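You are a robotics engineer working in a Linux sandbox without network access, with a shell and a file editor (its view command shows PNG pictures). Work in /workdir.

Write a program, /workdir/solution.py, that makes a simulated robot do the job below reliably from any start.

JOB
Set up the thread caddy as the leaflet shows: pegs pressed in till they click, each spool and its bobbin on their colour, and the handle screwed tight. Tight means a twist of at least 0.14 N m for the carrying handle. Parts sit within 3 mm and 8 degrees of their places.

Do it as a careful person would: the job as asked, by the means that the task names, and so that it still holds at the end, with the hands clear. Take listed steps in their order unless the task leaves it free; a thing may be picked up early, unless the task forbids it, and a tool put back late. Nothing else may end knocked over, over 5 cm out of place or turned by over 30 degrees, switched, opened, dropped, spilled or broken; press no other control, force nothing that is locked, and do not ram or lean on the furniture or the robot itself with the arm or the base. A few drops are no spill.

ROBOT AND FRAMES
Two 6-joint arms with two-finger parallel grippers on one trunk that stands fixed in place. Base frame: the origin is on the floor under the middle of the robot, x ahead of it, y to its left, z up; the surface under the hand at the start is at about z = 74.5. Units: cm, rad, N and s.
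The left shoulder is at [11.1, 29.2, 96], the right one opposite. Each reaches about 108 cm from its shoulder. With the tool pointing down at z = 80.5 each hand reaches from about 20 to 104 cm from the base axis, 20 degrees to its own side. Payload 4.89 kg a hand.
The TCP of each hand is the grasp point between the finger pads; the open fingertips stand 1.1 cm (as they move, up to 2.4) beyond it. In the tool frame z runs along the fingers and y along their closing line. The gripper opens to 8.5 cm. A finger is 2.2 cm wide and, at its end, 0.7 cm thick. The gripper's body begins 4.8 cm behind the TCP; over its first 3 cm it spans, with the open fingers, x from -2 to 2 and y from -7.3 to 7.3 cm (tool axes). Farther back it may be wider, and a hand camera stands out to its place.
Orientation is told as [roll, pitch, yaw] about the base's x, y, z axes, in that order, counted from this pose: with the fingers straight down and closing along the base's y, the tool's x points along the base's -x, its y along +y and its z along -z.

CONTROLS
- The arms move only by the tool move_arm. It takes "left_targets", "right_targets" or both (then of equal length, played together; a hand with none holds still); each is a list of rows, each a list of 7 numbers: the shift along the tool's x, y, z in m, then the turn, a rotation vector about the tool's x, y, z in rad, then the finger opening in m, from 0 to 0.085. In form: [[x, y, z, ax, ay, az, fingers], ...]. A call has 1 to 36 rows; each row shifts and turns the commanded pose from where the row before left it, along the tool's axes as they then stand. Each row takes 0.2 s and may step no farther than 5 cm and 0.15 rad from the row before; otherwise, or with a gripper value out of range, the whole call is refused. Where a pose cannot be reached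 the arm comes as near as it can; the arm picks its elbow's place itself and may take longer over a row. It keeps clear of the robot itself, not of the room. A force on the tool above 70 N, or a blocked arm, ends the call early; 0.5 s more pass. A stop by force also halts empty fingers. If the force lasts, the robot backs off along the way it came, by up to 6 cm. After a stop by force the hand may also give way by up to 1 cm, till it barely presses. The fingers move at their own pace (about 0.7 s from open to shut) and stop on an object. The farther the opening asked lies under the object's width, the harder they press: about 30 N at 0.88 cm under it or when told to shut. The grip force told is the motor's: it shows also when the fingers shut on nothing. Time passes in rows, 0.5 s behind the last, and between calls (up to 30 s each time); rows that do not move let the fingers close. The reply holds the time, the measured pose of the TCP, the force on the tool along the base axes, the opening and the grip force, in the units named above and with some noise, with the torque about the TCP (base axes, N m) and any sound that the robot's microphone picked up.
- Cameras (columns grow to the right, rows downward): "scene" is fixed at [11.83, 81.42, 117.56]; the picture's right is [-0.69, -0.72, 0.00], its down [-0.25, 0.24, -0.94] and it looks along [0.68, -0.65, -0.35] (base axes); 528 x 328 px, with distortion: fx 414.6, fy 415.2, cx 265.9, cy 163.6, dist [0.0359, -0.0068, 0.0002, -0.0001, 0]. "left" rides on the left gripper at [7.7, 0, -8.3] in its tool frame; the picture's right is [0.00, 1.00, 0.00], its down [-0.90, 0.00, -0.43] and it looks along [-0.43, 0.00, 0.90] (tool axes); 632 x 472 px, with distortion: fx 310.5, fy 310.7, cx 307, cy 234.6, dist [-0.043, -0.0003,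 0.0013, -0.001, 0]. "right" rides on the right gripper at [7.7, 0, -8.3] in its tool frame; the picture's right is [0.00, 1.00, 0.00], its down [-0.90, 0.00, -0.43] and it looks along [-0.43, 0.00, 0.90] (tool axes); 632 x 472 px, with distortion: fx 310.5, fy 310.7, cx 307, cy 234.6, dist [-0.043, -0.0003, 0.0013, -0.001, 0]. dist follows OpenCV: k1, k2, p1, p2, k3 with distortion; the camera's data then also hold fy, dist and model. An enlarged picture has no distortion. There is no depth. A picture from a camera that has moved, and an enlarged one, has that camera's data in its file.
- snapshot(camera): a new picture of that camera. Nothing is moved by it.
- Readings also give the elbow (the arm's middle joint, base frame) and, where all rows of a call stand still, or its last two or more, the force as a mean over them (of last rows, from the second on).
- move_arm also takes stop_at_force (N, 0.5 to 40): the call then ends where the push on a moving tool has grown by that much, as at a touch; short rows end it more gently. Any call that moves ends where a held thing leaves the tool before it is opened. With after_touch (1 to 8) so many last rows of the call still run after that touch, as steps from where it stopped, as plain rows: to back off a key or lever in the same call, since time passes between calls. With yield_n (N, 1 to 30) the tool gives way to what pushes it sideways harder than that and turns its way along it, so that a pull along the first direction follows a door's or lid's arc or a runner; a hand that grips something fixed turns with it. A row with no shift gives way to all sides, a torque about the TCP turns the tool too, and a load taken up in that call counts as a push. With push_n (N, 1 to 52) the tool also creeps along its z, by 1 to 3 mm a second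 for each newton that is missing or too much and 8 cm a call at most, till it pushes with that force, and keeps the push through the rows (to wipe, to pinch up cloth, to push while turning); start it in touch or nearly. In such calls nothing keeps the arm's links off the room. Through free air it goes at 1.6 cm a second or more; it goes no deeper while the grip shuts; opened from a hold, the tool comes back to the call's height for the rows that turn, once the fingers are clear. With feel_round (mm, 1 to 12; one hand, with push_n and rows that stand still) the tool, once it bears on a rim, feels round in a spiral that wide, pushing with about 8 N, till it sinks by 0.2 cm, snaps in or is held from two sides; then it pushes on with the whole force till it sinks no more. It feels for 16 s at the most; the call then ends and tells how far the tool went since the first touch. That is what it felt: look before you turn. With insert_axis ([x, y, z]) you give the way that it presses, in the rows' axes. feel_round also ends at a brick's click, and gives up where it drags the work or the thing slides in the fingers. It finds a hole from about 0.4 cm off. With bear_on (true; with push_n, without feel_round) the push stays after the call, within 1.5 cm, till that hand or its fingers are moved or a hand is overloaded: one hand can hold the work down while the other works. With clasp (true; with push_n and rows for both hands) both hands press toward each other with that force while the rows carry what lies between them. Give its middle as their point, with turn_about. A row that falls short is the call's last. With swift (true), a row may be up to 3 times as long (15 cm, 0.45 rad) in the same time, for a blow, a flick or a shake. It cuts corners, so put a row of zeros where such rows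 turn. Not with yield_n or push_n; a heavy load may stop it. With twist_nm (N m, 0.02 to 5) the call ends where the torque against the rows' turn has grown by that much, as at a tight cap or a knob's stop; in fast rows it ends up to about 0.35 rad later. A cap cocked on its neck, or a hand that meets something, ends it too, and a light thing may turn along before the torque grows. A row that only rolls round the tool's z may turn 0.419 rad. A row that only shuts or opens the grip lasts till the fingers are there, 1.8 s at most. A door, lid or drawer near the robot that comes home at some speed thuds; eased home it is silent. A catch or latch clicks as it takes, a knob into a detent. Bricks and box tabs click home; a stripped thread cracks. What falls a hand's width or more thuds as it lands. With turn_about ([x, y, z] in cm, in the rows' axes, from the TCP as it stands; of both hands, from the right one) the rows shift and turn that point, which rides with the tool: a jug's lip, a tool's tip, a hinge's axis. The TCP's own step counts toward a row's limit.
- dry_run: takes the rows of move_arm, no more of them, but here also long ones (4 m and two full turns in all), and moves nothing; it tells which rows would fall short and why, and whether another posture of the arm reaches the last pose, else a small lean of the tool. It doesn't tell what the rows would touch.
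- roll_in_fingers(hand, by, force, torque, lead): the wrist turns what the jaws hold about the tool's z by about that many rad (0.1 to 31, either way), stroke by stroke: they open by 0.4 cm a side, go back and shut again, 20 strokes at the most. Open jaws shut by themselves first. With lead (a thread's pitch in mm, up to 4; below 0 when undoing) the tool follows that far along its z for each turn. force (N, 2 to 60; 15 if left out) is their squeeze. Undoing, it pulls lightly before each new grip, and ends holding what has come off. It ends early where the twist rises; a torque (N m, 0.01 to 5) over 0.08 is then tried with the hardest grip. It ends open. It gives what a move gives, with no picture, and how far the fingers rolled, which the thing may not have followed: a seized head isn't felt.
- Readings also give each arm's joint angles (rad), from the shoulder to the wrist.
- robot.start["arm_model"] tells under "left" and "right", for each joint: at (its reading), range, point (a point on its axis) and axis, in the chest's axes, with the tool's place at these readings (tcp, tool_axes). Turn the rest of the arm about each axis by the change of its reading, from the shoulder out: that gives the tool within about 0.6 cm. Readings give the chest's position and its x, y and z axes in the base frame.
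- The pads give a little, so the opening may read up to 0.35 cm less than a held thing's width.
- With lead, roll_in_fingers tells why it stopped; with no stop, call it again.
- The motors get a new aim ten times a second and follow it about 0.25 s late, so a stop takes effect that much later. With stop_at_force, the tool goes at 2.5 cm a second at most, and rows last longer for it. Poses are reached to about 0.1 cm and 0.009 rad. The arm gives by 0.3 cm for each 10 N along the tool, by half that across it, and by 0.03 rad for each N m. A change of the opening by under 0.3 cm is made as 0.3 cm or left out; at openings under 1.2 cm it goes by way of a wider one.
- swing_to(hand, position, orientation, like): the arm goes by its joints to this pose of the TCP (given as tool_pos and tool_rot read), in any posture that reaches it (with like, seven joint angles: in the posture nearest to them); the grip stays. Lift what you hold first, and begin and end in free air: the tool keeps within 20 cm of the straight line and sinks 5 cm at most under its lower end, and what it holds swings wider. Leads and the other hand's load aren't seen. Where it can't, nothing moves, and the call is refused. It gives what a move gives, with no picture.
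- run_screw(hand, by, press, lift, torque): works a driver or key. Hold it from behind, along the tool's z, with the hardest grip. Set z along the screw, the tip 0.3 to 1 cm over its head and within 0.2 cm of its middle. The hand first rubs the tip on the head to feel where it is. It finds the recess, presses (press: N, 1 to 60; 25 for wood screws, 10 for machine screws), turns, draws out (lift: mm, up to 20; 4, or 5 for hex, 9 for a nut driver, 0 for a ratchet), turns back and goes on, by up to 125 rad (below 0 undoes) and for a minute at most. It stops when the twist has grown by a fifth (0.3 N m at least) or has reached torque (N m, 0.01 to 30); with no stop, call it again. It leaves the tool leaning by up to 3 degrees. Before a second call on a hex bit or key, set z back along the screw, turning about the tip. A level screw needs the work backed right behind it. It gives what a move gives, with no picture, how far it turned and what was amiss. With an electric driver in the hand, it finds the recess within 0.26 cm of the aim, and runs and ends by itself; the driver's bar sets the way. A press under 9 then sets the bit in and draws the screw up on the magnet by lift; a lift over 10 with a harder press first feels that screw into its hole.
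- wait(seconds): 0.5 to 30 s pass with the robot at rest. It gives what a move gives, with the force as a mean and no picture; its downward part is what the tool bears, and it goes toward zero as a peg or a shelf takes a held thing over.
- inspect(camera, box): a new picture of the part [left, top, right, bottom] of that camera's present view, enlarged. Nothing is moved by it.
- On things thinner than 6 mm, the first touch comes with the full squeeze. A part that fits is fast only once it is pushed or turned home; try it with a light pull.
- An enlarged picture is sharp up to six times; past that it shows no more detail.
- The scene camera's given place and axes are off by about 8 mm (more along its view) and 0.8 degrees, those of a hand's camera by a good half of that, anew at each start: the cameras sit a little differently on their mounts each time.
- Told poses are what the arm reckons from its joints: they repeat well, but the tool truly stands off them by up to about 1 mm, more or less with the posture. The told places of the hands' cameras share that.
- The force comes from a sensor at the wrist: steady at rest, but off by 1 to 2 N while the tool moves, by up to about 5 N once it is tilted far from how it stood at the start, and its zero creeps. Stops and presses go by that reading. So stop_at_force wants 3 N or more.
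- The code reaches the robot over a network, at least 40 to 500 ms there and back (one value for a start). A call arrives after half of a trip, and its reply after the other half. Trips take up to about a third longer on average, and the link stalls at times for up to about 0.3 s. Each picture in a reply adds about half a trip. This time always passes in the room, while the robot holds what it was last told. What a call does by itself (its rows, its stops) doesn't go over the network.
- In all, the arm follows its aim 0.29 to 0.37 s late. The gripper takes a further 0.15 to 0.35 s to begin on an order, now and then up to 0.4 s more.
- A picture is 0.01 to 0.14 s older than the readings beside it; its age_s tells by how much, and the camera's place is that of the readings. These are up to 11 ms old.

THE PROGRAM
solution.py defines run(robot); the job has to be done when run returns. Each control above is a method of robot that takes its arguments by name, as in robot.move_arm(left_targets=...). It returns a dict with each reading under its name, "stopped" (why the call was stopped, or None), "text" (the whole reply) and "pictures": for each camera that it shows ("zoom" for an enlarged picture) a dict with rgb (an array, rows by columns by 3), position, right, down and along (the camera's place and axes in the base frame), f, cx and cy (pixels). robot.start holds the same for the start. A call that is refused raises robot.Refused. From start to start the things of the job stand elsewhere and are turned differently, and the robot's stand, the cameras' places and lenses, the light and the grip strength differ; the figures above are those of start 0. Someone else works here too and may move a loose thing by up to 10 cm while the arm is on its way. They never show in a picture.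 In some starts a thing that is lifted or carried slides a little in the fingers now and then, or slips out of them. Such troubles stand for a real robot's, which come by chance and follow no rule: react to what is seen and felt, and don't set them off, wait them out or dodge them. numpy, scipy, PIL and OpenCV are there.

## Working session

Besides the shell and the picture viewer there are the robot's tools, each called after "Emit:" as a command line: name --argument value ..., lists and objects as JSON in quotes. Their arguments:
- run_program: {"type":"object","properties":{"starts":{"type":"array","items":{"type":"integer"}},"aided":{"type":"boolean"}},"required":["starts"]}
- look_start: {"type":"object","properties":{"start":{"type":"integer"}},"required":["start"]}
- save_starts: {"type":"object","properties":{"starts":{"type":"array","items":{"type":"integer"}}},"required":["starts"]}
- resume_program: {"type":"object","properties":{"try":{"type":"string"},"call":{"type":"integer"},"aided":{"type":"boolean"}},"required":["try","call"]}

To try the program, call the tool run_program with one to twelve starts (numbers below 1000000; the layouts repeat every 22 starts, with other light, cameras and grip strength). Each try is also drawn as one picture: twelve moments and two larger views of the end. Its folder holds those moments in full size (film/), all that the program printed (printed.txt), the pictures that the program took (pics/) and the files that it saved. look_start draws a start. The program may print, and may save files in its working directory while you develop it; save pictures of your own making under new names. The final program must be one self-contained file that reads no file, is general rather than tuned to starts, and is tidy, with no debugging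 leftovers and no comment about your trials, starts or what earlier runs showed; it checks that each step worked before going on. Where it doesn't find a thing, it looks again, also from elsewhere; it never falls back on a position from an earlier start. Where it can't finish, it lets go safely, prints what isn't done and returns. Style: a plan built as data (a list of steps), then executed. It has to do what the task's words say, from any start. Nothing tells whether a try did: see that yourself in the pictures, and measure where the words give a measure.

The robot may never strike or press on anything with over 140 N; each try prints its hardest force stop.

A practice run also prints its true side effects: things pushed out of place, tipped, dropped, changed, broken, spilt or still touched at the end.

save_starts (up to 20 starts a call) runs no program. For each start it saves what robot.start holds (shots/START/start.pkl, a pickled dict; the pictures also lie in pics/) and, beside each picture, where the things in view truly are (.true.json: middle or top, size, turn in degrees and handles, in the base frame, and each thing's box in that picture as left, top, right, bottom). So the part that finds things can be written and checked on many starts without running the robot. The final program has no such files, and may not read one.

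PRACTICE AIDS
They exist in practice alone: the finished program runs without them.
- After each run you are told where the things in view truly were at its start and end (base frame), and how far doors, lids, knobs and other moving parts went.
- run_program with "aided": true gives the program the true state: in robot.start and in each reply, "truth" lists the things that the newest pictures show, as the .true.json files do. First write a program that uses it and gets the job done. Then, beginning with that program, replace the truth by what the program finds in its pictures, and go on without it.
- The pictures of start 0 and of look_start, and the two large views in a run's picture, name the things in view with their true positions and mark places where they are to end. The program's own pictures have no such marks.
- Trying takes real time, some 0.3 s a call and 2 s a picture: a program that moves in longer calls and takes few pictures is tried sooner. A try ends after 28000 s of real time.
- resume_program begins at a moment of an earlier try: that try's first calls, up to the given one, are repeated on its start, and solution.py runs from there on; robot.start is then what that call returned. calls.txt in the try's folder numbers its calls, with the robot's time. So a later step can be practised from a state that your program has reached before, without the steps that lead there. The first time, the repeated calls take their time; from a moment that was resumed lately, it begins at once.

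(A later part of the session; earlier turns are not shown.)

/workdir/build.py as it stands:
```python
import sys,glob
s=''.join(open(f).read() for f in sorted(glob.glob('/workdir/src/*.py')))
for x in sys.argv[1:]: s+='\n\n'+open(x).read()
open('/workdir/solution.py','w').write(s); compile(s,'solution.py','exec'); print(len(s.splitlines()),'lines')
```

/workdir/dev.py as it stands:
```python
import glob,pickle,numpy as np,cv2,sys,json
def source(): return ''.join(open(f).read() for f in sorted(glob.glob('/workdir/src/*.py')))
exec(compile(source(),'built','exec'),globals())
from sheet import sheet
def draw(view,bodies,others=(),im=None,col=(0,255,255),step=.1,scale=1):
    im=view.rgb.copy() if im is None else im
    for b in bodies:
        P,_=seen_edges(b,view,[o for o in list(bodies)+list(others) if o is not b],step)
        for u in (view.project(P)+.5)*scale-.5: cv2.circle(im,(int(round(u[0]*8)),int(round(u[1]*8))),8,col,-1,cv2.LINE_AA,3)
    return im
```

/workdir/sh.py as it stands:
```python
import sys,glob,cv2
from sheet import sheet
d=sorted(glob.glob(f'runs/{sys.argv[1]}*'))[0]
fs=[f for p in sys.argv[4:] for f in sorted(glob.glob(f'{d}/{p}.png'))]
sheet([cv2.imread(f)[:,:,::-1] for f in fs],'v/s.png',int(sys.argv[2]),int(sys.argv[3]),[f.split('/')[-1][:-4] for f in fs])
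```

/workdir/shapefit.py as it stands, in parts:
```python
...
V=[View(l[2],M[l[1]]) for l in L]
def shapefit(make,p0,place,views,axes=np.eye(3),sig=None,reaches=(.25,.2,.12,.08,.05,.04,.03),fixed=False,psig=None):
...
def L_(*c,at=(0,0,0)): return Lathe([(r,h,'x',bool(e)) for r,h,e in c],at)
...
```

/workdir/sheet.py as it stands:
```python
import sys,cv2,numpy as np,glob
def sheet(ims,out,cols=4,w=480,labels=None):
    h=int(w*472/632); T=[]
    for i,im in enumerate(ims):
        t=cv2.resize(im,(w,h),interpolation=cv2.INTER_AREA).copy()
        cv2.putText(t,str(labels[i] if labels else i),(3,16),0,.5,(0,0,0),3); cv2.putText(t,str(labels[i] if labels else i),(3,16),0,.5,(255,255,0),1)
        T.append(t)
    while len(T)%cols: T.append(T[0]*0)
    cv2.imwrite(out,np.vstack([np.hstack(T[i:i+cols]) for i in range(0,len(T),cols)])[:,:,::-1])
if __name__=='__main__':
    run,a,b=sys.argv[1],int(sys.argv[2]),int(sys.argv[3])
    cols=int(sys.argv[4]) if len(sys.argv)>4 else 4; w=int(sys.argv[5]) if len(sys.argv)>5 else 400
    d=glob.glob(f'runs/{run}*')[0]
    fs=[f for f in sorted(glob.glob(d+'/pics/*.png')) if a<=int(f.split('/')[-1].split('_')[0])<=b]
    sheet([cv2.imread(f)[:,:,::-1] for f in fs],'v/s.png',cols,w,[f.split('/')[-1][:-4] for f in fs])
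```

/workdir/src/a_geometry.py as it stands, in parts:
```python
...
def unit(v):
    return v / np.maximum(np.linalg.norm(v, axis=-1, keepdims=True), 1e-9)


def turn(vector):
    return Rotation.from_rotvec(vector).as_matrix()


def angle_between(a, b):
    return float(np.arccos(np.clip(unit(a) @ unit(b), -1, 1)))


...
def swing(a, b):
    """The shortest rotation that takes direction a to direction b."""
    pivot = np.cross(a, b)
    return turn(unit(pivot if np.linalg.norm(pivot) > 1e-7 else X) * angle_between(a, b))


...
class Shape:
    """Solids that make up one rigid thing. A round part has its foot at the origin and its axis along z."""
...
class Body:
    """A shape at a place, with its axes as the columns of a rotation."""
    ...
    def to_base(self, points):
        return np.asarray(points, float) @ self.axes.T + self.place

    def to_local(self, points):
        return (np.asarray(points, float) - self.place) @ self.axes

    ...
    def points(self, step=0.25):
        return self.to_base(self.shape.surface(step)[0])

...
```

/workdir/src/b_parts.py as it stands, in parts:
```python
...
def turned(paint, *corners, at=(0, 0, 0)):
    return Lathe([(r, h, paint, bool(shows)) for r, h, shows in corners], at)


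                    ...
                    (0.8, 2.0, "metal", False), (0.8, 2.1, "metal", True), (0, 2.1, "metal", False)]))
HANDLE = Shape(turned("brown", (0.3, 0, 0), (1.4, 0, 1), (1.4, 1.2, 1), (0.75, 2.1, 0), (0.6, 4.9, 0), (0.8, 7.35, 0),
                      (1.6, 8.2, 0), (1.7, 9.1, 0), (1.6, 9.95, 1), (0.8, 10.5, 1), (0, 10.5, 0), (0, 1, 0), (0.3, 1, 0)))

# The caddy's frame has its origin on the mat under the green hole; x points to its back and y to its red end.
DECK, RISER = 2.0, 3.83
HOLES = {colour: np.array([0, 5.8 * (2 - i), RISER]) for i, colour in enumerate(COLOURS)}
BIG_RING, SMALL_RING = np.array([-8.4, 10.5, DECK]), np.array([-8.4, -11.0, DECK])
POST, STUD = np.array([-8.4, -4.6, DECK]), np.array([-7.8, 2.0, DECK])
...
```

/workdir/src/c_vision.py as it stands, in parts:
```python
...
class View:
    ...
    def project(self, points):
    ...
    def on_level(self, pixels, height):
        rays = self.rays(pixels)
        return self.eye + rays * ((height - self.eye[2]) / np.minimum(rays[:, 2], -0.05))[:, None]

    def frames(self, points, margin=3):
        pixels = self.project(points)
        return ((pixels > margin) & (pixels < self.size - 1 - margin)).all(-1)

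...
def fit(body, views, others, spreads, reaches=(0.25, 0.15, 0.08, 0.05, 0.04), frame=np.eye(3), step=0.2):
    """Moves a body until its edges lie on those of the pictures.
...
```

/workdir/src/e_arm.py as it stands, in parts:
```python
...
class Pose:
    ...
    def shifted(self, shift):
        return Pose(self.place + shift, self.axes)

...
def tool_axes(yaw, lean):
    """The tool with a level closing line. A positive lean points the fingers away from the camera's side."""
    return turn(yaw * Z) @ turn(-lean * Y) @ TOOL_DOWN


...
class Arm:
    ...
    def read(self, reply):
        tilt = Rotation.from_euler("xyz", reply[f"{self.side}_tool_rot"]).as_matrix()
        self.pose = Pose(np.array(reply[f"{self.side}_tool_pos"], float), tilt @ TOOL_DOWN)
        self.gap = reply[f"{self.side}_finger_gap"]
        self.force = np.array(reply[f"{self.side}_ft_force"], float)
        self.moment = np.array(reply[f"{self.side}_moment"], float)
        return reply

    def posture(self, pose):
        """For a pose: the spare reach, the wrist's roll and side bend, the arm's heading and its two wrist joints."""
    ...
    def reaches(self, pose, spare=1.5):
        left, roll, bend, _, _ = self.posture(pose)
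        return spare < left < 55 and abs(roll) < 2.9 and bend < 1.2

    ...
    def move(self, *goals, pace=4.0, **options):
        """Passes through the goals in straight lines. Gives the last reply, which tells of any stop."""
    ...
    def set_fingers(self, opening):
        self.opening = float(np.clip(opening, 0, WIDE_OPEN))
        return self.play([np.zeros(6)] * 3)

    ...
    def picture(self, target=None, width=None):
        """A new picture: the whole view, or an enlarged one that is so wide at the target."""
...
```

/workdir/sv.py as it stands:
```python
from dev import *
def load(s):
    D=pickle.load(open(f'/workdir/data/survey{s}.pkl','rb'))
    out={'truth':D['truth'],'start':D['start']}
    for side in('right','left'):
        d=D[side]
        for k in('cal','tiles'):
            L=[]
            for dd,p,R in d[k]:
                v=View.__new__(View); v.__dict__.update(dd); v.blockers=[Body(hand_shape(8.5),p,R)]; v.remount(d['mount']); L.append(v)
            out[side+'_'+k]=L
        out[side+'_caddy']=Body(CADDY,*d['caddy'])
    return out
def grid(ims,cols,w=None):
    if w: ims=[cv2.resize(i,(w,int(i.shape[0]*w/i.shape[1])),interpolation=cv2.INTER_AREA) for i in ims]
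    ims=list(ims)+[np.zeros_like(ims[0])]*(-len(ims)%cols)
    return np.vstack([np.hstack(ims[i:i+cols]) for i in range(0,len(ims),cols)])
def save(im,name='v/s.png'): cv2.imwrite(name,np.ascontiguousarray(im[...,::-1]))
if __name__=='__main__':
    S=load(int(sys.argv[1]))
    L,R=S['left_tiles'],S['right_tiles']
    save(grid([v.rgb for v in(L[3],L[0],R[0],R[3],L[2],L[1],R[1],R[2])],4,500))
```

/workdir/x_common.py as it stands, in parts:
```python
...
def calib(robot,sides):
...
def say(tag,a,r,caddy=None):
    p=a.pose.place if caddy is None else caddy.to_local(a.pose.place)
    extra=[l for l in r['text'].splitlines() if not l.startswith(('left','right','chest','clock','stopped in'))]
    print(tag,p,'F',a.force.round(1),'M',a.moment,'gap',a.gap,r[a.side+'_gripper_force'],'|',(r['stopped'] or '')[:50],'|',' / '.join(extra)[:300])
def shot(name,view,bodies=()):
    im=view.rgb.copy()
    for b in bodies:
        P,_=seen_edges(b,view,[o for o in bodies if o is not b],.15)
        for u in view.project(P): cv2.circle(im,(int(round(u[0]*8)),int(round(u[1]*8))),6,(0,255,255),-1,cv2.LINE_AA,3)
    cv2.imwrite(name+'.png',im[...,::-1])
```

```bash
cd /workdir && cat shapefit.py | head -60; python - <<'EOF'
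from sv import *
ims=[]
for s in (0,1,2,3,5,6,12,17):
    S=load(s); ims+= [S['left_tiles'][3].rgb if s not in(1,5) else S['left_tiles'][0].rgb]
save(grid(ims,4,500))
EOF
```

```text
from dev import *
M={s:pickle.load(open(f'cal_{s}.pkl','rb'))[6:] for s in('left','right')}
L=pickle.load(open('runs/008_start0/log.pkl','rb'))
V=[View(l[2],M[l[1]]) for l in L]
def shapefit(make,p0,place,views,axes=np.eye(3),sig=None,reaches=(.25,.2,.12,.08,.05,.04,.03),fixed=False,psig=None):
    p=np.array(p0,float)+1e-3*np.sqrt(np.arange(2,len(p0)+2)); b=Body(make(p),np.array(place,float),axes); OFF=[np.zeros(3) for v in views]; E0=[v.eye.copy() for v in views]
    for reach in reaches:
        b=replace(b,shape=make(p))
        if not fixed: b,s=fit(b,views,[],sig or [1,1,.001,.001,.001,.001],[reach])
        rows=[];off=[];w=[]
        for k,v in enumerate(views):
            P,D=b.edges(v.eye,.1); ok=v.shows(P,[b])
            if ok.sum()<5: continue
            e=match_edges(v,P[ok],D[ok],reach); J=[]
            for i in range(len(p)):
                for dd in(1e-5,-1e-5):
                    q=p.copy(); q[i]+=dd; Q,_=replace(b,shape=make(q)).edges(v.eye,.1)
                    if len(Q)==len(P): break
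                J.append(((Q-P)[ok]*e.across).sum(1)/dd)
            T=np.zeros((ok.sum(),3*len(views))); T[:,3*k:3*k+3]=-e.across
            rows.append(np.c_[np.array(J).T,T]); off.append(e.offsets); w.append(e.weights)
        rows=np.concatenate(rows); sp=np.r_[np.full(len(p),.3) if psig is None else psig,np.full(3*len(views),.02)]
        d=robust_solve(rows*8,np.concatenate(off)*8,np.concatenate(w),reach*4,np.r_[p-p0,np.concatenate(OFF)]*1,sp*8)
        p+=d[:len(p)]
        for k,v in enumerate(views): OFF[k]+=d[len(p)+3*k:len(p)+3*k+3]; v.eye=E0[k]+OFF[k]
    b=replace(b,shape=make(p)); print(p.round(3),b.place.round(2),b.axis.round(3),np.abs(OFF).max().round(3))
    return [draw(v,[b]) for v in views]
def L_(*c,at=(0,0,0)): return Lathe([(r,h,'x',bool(e)) for r,h,e in c],at)
if __name__=='__main__':
    ims=[]
    ims+=shapefit(lambda p:Shape(L_((p[0],0,1),(p[1],0,1),(p[1],p[2],1),(p[3],p[2],1),(p[3],4.4-p[2],1),(p[1],4.4-p[2],1),(p[1],4.4,1),(p[0],4.4,1))),[.38,1.6,.3,1.45],[71.4,51.2,75.2],[V[2],V[5],V[8]])
    ims+=shapefit(lambda p:Shape(L_((p[0],0,1),(p[1],0,1),(p[1],p[2],1),(p[3],p[2],1),(p[3],1.2-p[2],1),(p[1],1.2-p[2],1),(p[1],1.2,1),(p[0],1.2,1))),[.38,1.05,.1,.95],[75.6,-11.8,75.2],[V[12],V[15],V[18]])
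    ims+=shapefit(lambda p:Shape(L_((0,0,0),(p[0],0,1),(p[0],p[1],1),(p[2],p[3],1),(p[4],p[3],0),(p[4],p[5],1),(0,p[5],0))),[2.2,1.8,2.05,2.0,.75,2.1],[87.4,-15.2,75.2],[V[10],V[13],V[16]])
    ims+=shapefit(lambda p:Shape(L_((0,0,0),(p[0],0,1),(p[0],p[1],1),(p[2],p[1],1),(p[3],p[4],0),(p[5],p[6],1),(0,2.3,0))),[.95,.15,.88,.8,1.7,.68,2.15],[89.6,-7.6,75.2],[V[11],V[14],V[17]])
    ims+=shapefit(lambda p:Shape(L_((0,0,0),(p[0],0,1),(p[0],p[1],1),*[(p[2]*np.cos(a),p[1]+p[3]*np.sin(a),0) for a in np.linspace(.05,1.4,6)],(0,p[1]+p[3],0))),[2.5,1.8,2.45,2.0],[87.6,50.7,75.2],[V[0],V[3],V[6]])
    sheet(ims,'v/s.png',5,390)
```

View /workdir/v/s.png

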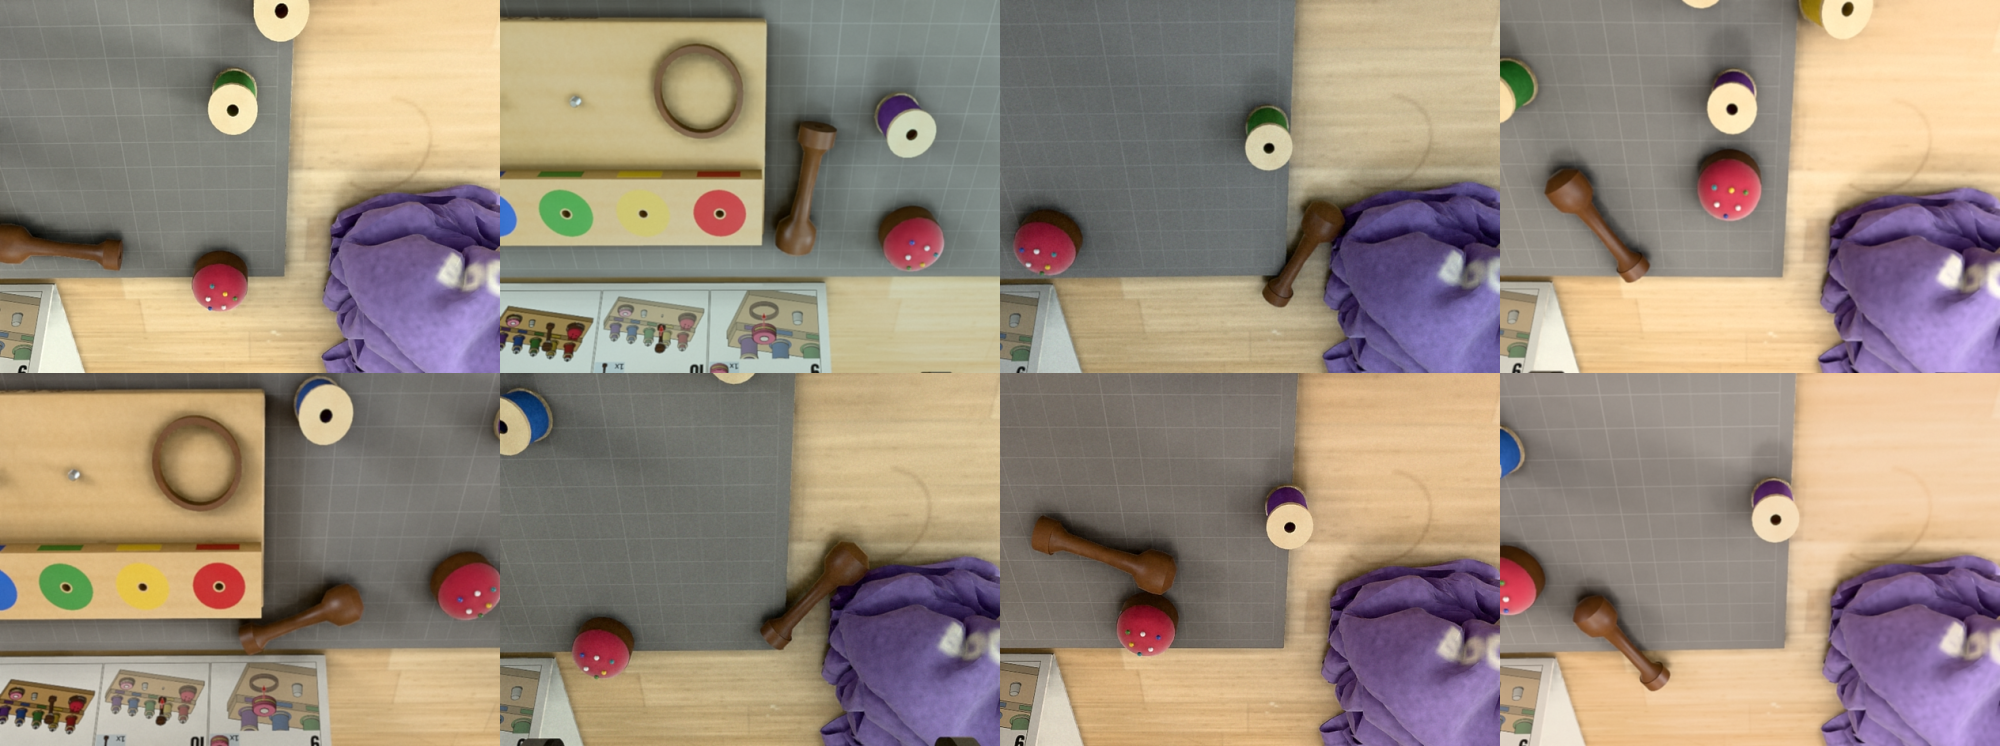

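```bash
cd /workdir && cat > hshape.py <<'EOF'
from sv import *
import shapefit as sf
def lying(v,foot_px,top_px):
    a=v.on_level(np.array([foot_px],float),76.6)[0]; b=v.on_level(np.array([top_px],float),76.9)[0]
    return Body(HANDLE,a,swing(Z,unit(b-a)))
def crop(v,b,bodies,k=3):
    u=v.project(b.points(.5)); c=(u.min(0)+u.max(0))/2; x0,y0=(c-110).clip(0,v.size-220).astype(int)
    im=cv2.resize(v.rgb,None,fx=k,fy=k,interpolation=cv2.INTER_CUBIC)
    im=(255*(im/255.)**.6).astype(np.uint8)
    im=draw(v,bodies,im=im,scale=k,step=.2); return im[y0*k:(y0+220)*k,x0*k:(x0+220)*k]
ims=[]
k=632/500
for s,t,f,tp in((1,0,(318,128),(293,254)),(12,3,(37,158),(172,204)),(3,3,(140,275),(55,175))):
    S=load(s); V=S['left_tiles']; b=lying(V[t],np.array(f)*k,np.array(tp)*k)
    views=[v for v in V+S['left_cal'] if v.frames(b.points(.5)).mean()>.8]
    b,sup=fit(b,views,[],(.5,.5,.3,.1,.1,.1),(.5,.4,.3,.2,.1,.06)); print(s,len(views),sup)
    mk=lambda p:Shape(sf.L_((.3,0,1),(p[0],0,1),(p[0],p[1],1),(p[2],p[1],1),(p[3],p[4],0),(p[5],4.9,0),(p[6],p[7],0),(p[8],p[9],0),(p[10],9.1,0),(p[11],p[12],1),(p[13],10.5,1),(0,10.5,0),(0,1,0),(.3,1,0)))
    p0=[1.4,1.2,1.25,.75,2.1,.6,.8,7.35,1.6,8.2,1.7,1.6,9.95,.8]
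    ims+=[crop(V[t],b,[]),crop(V[t],b,[b])]
    try: sf.shapefit(mk,p0,b.place,views,b.axes,[.3,.3,.3,.05,.05,.05],(.15,.12,.08,.05,.04))
    except Exception as e: print(e)
save(grid(ims[::2]+ims[1::2],3))
EOF
python hshape.py
```

```text
1 4 0.5067368149757385
[ 1.341  1.203  1.237  0.715  1.96   0.616  0.769  7.286  1.597  8.242
  1.69   1.535 10.045  0.698] [75.1  26.33 76.52] [0.998 0.047 0.043] 0.055
12 6 0.5639442801475525
[ 1.335  1.207  1.223  0.691  2.034  0.579  0.808  7.374  1.585  8.172
  1.671  1.577 10.017  0.878] [80.39 33.88 76.44] [0.251 0.966 0.053] 0.047
3 4 0.5088120102882385
[1.325 1.177 1.347 0.68  2.109 0.583 0.696 7.247 1.511 8.132 1.652 1.551
 9.978 0.899] [92.22 33.46 76.52] [-0.85  -0.525  0.045] 0.072
```

View /workdir/v/s.png

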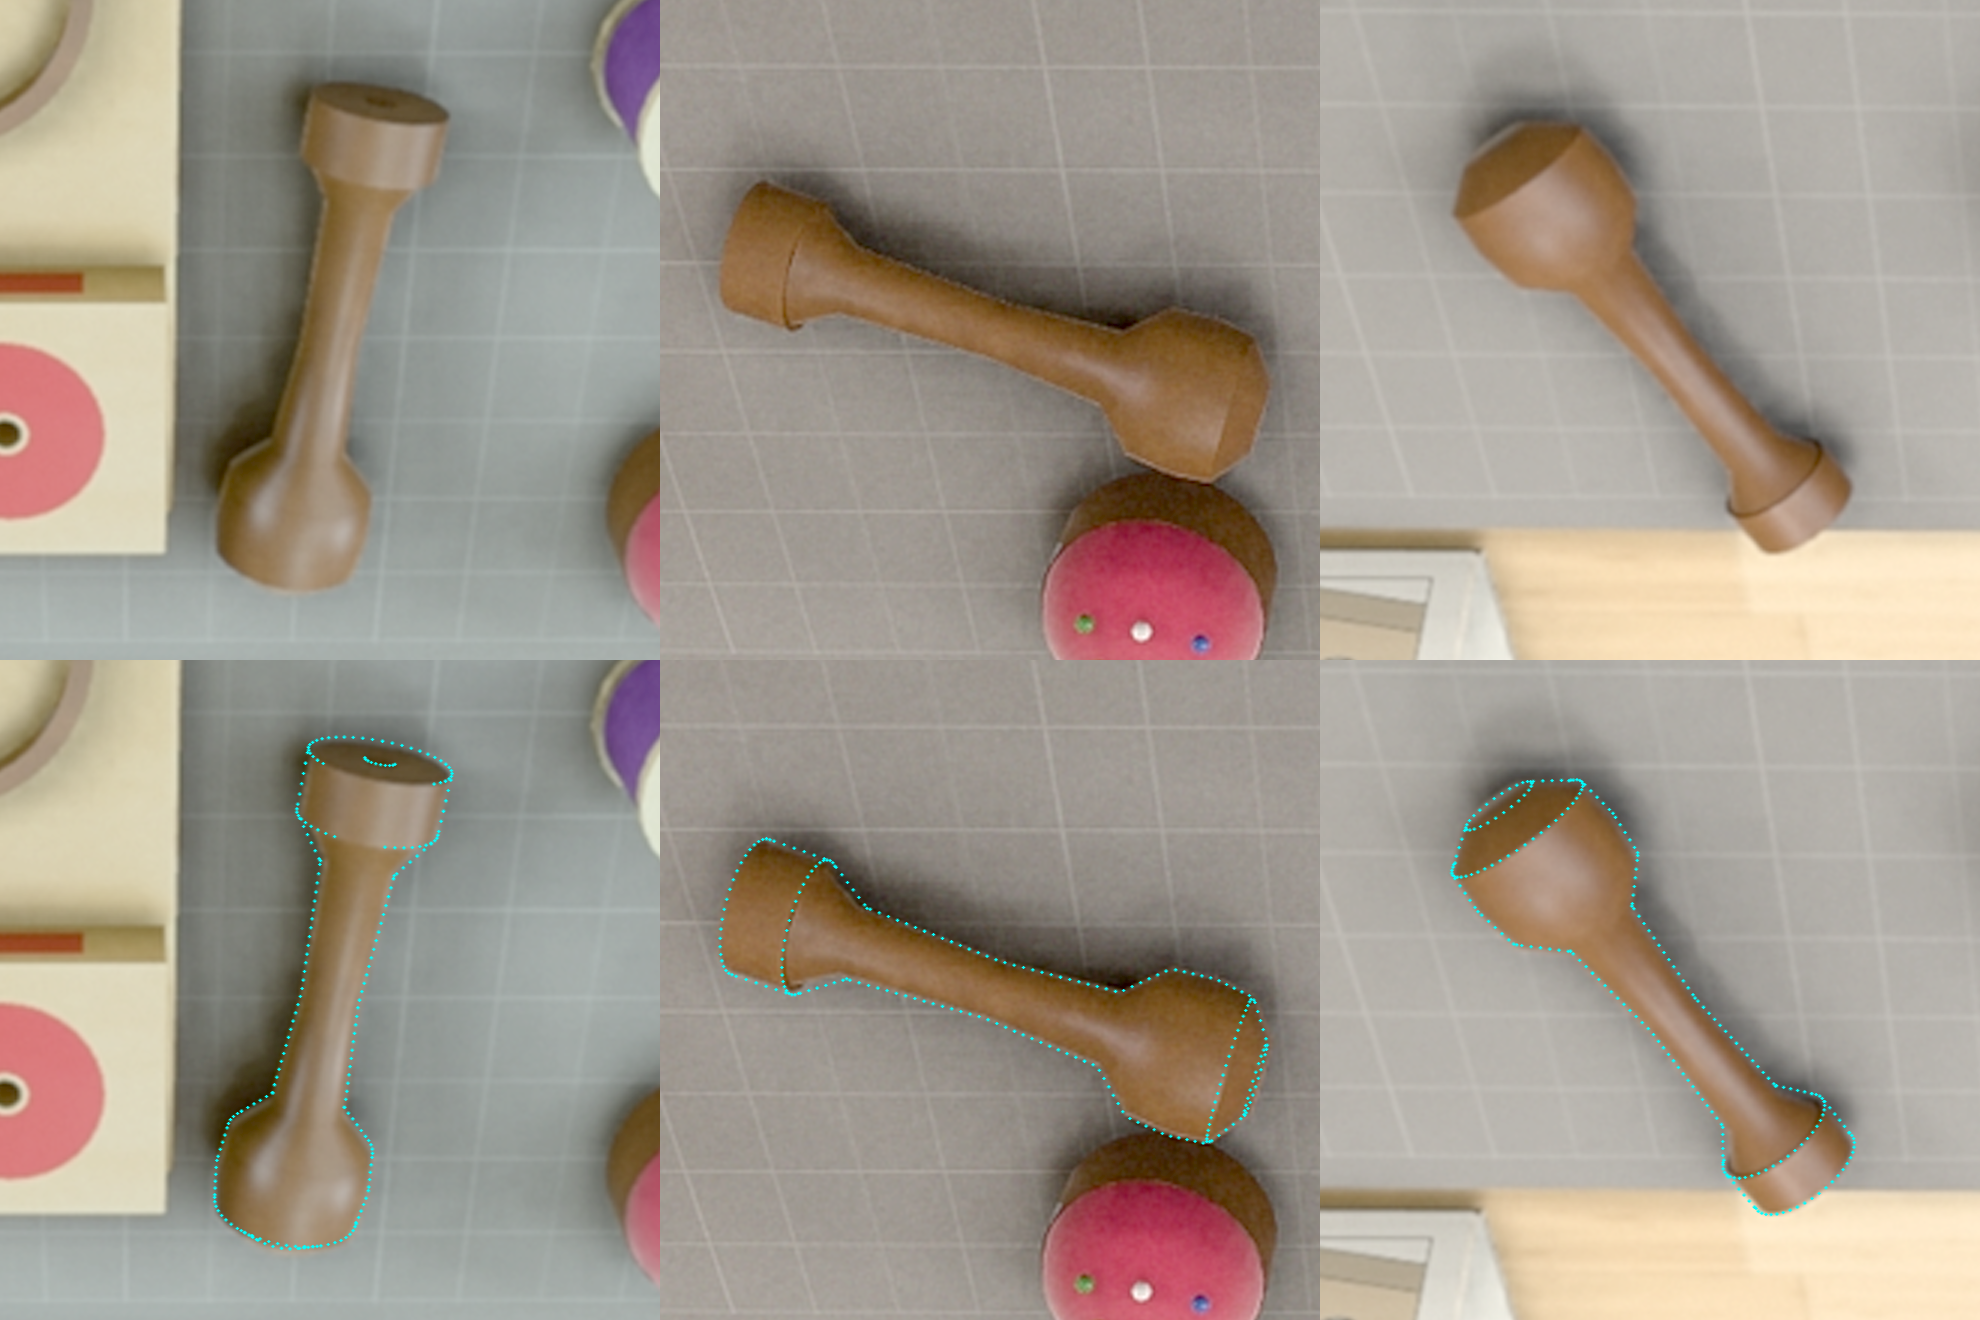

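```bash
cd /workdir && python - <<'EOF'
s=open('src/b_parts.py').read()
i=s.index('HANDLE = '); j=s.index("\n\n# The caddy's frame")
s=s[:i]+'''HANDLE = Shape(turned("brown", (0.3, 0, 1), (1.32, 0, 1), (1.32, 1.2, 1), (1.2, 1.2, 0), (0.7, 2.0, 0), (0.58, 4.9, 0),
                      (0.78, 7.3, 0), (1.57, 8.2, 0), (1.69, 9.1, 0), (1.55, 10.0, 1), (0.85, 10.5, 0), (0, 10.5, 0),
                      (0, 1, 0), (0.3, 1, 0)))'''+s[j:]
open('src/b_parts.py','w').write(s)
EOF
python - <<'EOF'
from sv import *
S=load(17); V=S['left_tiles']; k=632/500; v=V[3]
a=v.on_level(np.array([[162,312]])*k,76.5)[0]; b=v.on_level(np.array([[85,228]])*k,76.9)[0]
h=Body(HANDLE,a,swing(Z,unit(b-a)))
h,sup=fit(h,V,[],(.5,.5,.3,.1,.1,.1),(.5,.4,.3,.2,.1,.06)); print(h.place,h.axis,sup,S['left_caddy'].to_local(h.place))
EOF
```

```text
[89.41923205 42.94189535 75.76276329] [-0.75563544 -0.64303148  0.12460179] 0.7665778994560242 [11.82393374 30.87774529  0.56276329]
```

```bash
cd /workdir && cat > x_handle.py <<'EOF'
def run(robot):
    arms,caddy=calib(robot,['left']); a=arms['left']; yaw=np.arctan2(caddy.axes[1,0],caddy.axes[0,0])
    h=Body(HANDLE,np.array([89.42,42.94,75.76]),swing(Z,np.array([-0.7556,-0.643,0.1246])))
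    u=h.axis; gy=np.arctan2(-u[1],-u[0]); G=tool_axes(gy,.75); p=h.to_base([0,0,9.1])
    a.opening=5.5
    a.move(Pose(p+12*Z,G)); a.move(Pose(p+5*Z,G)); v=a.picture(h.middle,18); h,sup=fit(h,[v],[],(.3,.3,.05,.03,.03,.03)); shot('a0',v,[h]); print(sup)
    p=h.to_base([0,0,9.1])+.3*Z-.3*G[:,2]
    r=a.move(Pose(p,G),pace=.5,stop_at_force=6); say('down',a,r); r=a.set_fingers(0); say('grip',a,r)
    local=Body(HANDLE,(h.place-a.pose.place)@a.pose.axes,a.pose.axes.T@h.axes)
    held=lambda: Body(HANDLE,a.pose.place+a.pose.axes@local.place,a.pose.axes@local.axes)
    a.move(a.pose.shifted(14*Z)); v=a.picture(held().middle,18); h,sup=fit(held(),[v],[],(.3,.1,.3,.03,.15,.03),(.8,.5,.3,.2,.1,.05),a.pose.axes); shot('a1',v,[h]); print('inhand',sup,(h.middle-held().middle)@a.pose.axes,angle_between(h.axis,held().axis))
    local=Body(HANDLE,(h.place-a.pose.place)@a.pose.axes,a.pose.axes.T@h.axes)
    spot=caddy.to_base([-3,21,0]); R=turn((1.2-a.pose.yaw)*Z)@swing(h.axis,Z)@a.pose.axes; P=Pose(spot-R@local.place,R); print('reach',a.reaches(P),R[:,2],a.posture(P)[:3])
    a.move(P.shifted(8*Z)); a.move(P.shifted(1*Z)); v=a.picture(held().middle,18); h,sup=fit(held(),[v],[],(.3,.1,.3,.03,.15,.03),(.5,.3,.2,.1,.05),a.pose.axes); shot('a2',v,[h]); print('inhand',sup,(h.middle-held().middle)@a.pose.axes,h.axis)
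    r=a.move(a.pose.shifted(-2*Z),pace=.2,stop_at_force=4); say('set',a,r); print(held().place)
    a.set_fingers(6); a.move(a.pose.shifted(-5*R[:,2]),pace=1.5); h=Body(HANDLE,spot)
    R=tool_axes(yaw,0); a.move(Pose(spot+16*Z,R)); v=a.picture(h.middle,18); h,sup=fit(h,[v],[],(.5,.5,.01,.002,.002,.002),(.6,.4,.25,.15,.08,.05)); shot('a3',v,[h]); print('stand',sup,h.place-spot)
    a.move(Pose(h.place+9.3*Z,R),pace=1.5); r=a.set_fingers(0); say('grip',a,r)
    local=Body(HANDLE,(h.place-a.pose.place)@a.pose.axes,a.pose.axes.T@h.axes)
    stud=caddy.to_base(STUD); a.move(a.pose.shifted(6*Z),Pose(stud+3*Z-R@local.place,R)); a.move(Pose(stud+1.3*Z-R@local.place,R))
    v=a.picture(held().middle,18); h,sup=fit(held(),[v],[caddy],(.3,.1,.02,.03,.05,.03),frame=a.pose.axes); c2,s2=fit(caddy,[v],[h],(.2,.2,.001,1e-4,1e-4,.002)); shot('a4',v,[h,c2]); d=c2.to_base(STUD)-h.place; print('inhand',sup,d,h.axis); d[2]=0
    a.move(a.pose.shifted(d)); r=a.move(a.pose.shifted(-2*Z),pace=.2,stop_at_force=4); say('stud',a,r,caddy); print('foot',held().place-stud)
    for k in range(5):
        r=robot.roll_in_fingers(hand='left',by=6.3,force=15,torque=.2,lead=1.0); a.read(r); say('roll',a,r,caddy); print('foot',held().place-stud,a.pose.yaw)
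        if k==0: print([k for k in r if not k.startswith(('left_','right','chest'))])
        if k<2: shot(f'b{k}',a.picture(stud+3*Z,18))
    a.opening=6;a.move(Pose(stud+16*Z,R)); v=a.picture(stud+5*Z,22); h,sup=fit(Body(HANDLE,stud),[v],[caddy],(.01,.01,.5,.01,.01,.01)); c3,s2=fit(caddy,[v],[h],(.5,.5,.001,1e-4,1e-4,.05)); shot('c0',v,[h,c3]); print('end',h.place-stud,sup,c3.place-caddy.place,c3.axes[1,0]-caddy.axes[1,0])
EOF
python build.py x_common.py x_handle.py
```

```text
709 lines
```

Emit:
run_program --starts '[17]' --aided true

```text
start 17: the program ran to its end; ended at 80 s after 42 calls; force stops 0; side effects: none; picture: runs/014_start17/film.png
truly, at the start (base frame, cm): red spool middle [61.2, 29.0, 77.4], turned 39.0 degrees; red bobbin middle [63.9, -1.7, 75.8], turned 8.0 degrees; yellow spool middle [54.7, 37.7, 77.4], turned 111.0 degrees; yellow bobbin middle [85.7, -31.5, 75.8], turned -65.0 degrees; green spool middle [58.8, 21.9, 77.4], turned -157.0 degrees; green bobbin middle [64.4, -14.8, 75.1], turned -89.0 degrees; blue spool middle [70.9, 29.8, 77.4], turned 162.0 degrees; blue bobbin middle [71.2, -0.5, 75.8], turned -138.0 degrees; purple spool middle [70.2, 49.4, 77.4], turned 11.0 degrees; purple bobbin middle [90.7, -13.9, 75.8], turned -134.0 degrees; pincushion middle [80.7, 30.0, 77.2], turned -156.0 degrees; thimble middle [94.9, -4.7, 76.4], turned -76.0 degrees; tape measure middle [98.5, -19.3, 76.3], turned 50.0 degrees; spool peg middle [64.0, 14.5, 79.4], turned -77.0 degrees; spool peg middle [65.1, 10.1, 79.4], turned -77.0 degrees; spool peg middle [66.1, 5.7, 79.4], turned -77.0 degrees
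truly, at the end (base frame, cm): red spool middle [61.2, 29.0, 77.4], turned 39.0 degrees; red bobbin middle [63.9, -1.7, 75.8], turned 8.0 degrees; yellow spool middle [54.7, 37.7, 77.4], turned 111.0 degrees; yellow bobbin middle [85.7, -31.5, 75.8], turned -65.0 degrees; green spool middle [58.8, 21.9, 77.4], turned -157.0 degrees; green bobbin middle [64.4, -14.8, 75.1], turned -89.0 degrees; blue spool middle [70.6, 29.9, 77.4], turned 163.0 degrees; blue bobbin middle [71.2, -0.5, 75.8], turned -138.0 degrees; purple spool middle [70.2, 49.4, 77.4], turned 11.0 degrees; purple bobbin middle [90.7, -13.9, 75.8], turned -134.0 degrees; pincushion middle [81.1, 29.9, 77.2], turned -156.0 degrees; thimble middle [94.9, -4.7, 76.4], turned -76.0 degrees; tape measure middle [98.5, -19.3, 76.3], turned 50.0 degrees; spool peg middle [64.0, 14.5, 79.4], turned -77.0 degrees; spool peg middle [65.1, 10.1, 79.4], turned -77.0 degrees; spool peg middle [66.1, 5.7, 79.4], turned -77.0 degrees
0.7621810436248779
down [82.4  36.92 79.28] F [ 1.1 -0.7  0.8] M [0.07 0.13 0.05] gap 5.52 0.0 | stopped in row 8 (left hand): the force on the too | 
grip [82.38 36.9  79.29] F [ 0.9 -0.4  0.2] M [0.1  0.04 0.  ] gap 3.28 36.1 |  | 
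inhand 0.8661712408065796 [ 0.47 -0.03  0.21] 0.11118711473930137
reach True [-0.18 -0.52 -0.83] (np.float64(14.92767836794593), np.float64(0.9112643963843571), np.float64(0.49567192096127766))
inhand 0.1825488805770874 [ 0.31  0.03 -0.39] [0.02 0.08 1.  ]
set [77.98 32.04 83.73] F [ 0.  -0.4  0.1] M [ 0.05 -0.06  0.03] gap 0.0 20.1 |  | 
[77.28 30.01 74.12]
stand 0.1697012037038803 [-0.03 -0.26 -0.  ]
grip [77.27 29.65 84.41] F [ 0.5 -0.2  0.3] M [ 0.06  0.04 -0.02] gap 0.0 27.2 |  | 
inhand 0.07734867185354233 [-0.25  0.11 -1.29] [-0.04  0.02  1.  ]
stud [-7.99  2.19 10.49] F [ 0.4 -0.4  0.4] M [0.07 0.04 0.01] gap 0.0 27.5 |  | 
foot [-0.29  0.14 -0.72]
roll [-7.98  2.18 10.49] F [0.5 0.  0.4] M [0.03 0.06 0.01] gap 0.0 27.4 | the jaws are shut, and hold nothing | fingers rolled: 0.0 / strokes: 0 / stopped: the jaws are shut, and hold nothing
foot [-0.28  0.14 -0.72] 0.23200000000000004
['stopped', 'text', 'clock', 'fingers rolled', 'strokes', 'truth', 'pictures']
roll [-7.98  2.18 10.49] F [ 0.4 -0.1  0.5] M [0.03 0.04 0.01] gap 0.0 27.6 | the jaws are shut, and hold nothing | fingers rolled: 0.0 / strokes: 0 / stopped: the jaws are shut, and hold nothing
foot [-0.28  0.14 -0.72] 0.23200000000000004
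roll [-7.98  2.18 10.49] F [ 0.5 -0.3  0.4] M [0.07 0.07 0.01] gap 0.0 27.3 | the jaws are shut, and hold nothing | fingers rolled: 0.0 / strokes: 0 / stopped: the jaws are shut, and hold nothing
foot [-0.28  0.14 -0.72] 0.23200000000000004
roll [-7.98  2.18 10.49] F [ 0.5 -0.1  0.5] M [0.04 0.05 0.01] gap 0.0 27.7 | the jaws are shut, and hold nothing | fingers rolled: 0.0 / strokes: 0 / stopped: the jaws are shut, and hold nothing
foot [-0.28  0.14 -0.72] 0.23200000000000004
roll [-7.98  2.18 10.49] F [ 0.7 -0.2  0.6] M [0.05 0.08 0.01] gap 0.0 27.4 | the jaws are shut, and hold nothing | fingers rolled: 0.0 / strokes: 0 / stopped: the jaws are shut, and hold nothing
foot [-0.28  0.14 -0.72] 0.23200000000000004
end [-0.02 -0.02 -0.11] 0.040469732135534286 [ 0.01  0.02 -0.  ] -0.00024316900198520508
```

```bash
cd /workdir && python sh.py 014 4 480 'a?' 'c0' 'film/*[5-8]*'; ls runs/014_start17/film; sed -n 12,24p runs/014_start17/calls.txt | cut -c1-150
```

```text
00_0s.png
01_6s.png
02_13s.png
03_30s.png
04_36s.png
05_41s.png
06_48s.png
07_55s.png
08_61s.png
09_73s.png
10_80s.png
11_80s.png
12 30.2 s move_arm
13 31.4 s move_arm
14 31.7 s inspect
15 34.1 s move_arm
16 36.0 s move_arm
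17 37.7 s move_arm
18 37.9 s inspect
19 41.2 s move_arm
20 42.6 s move_arm
21 42.9 s inspect
22 46.0 s move_arm
23 48.3 s move_arm
24 50.1 s move_arm
```

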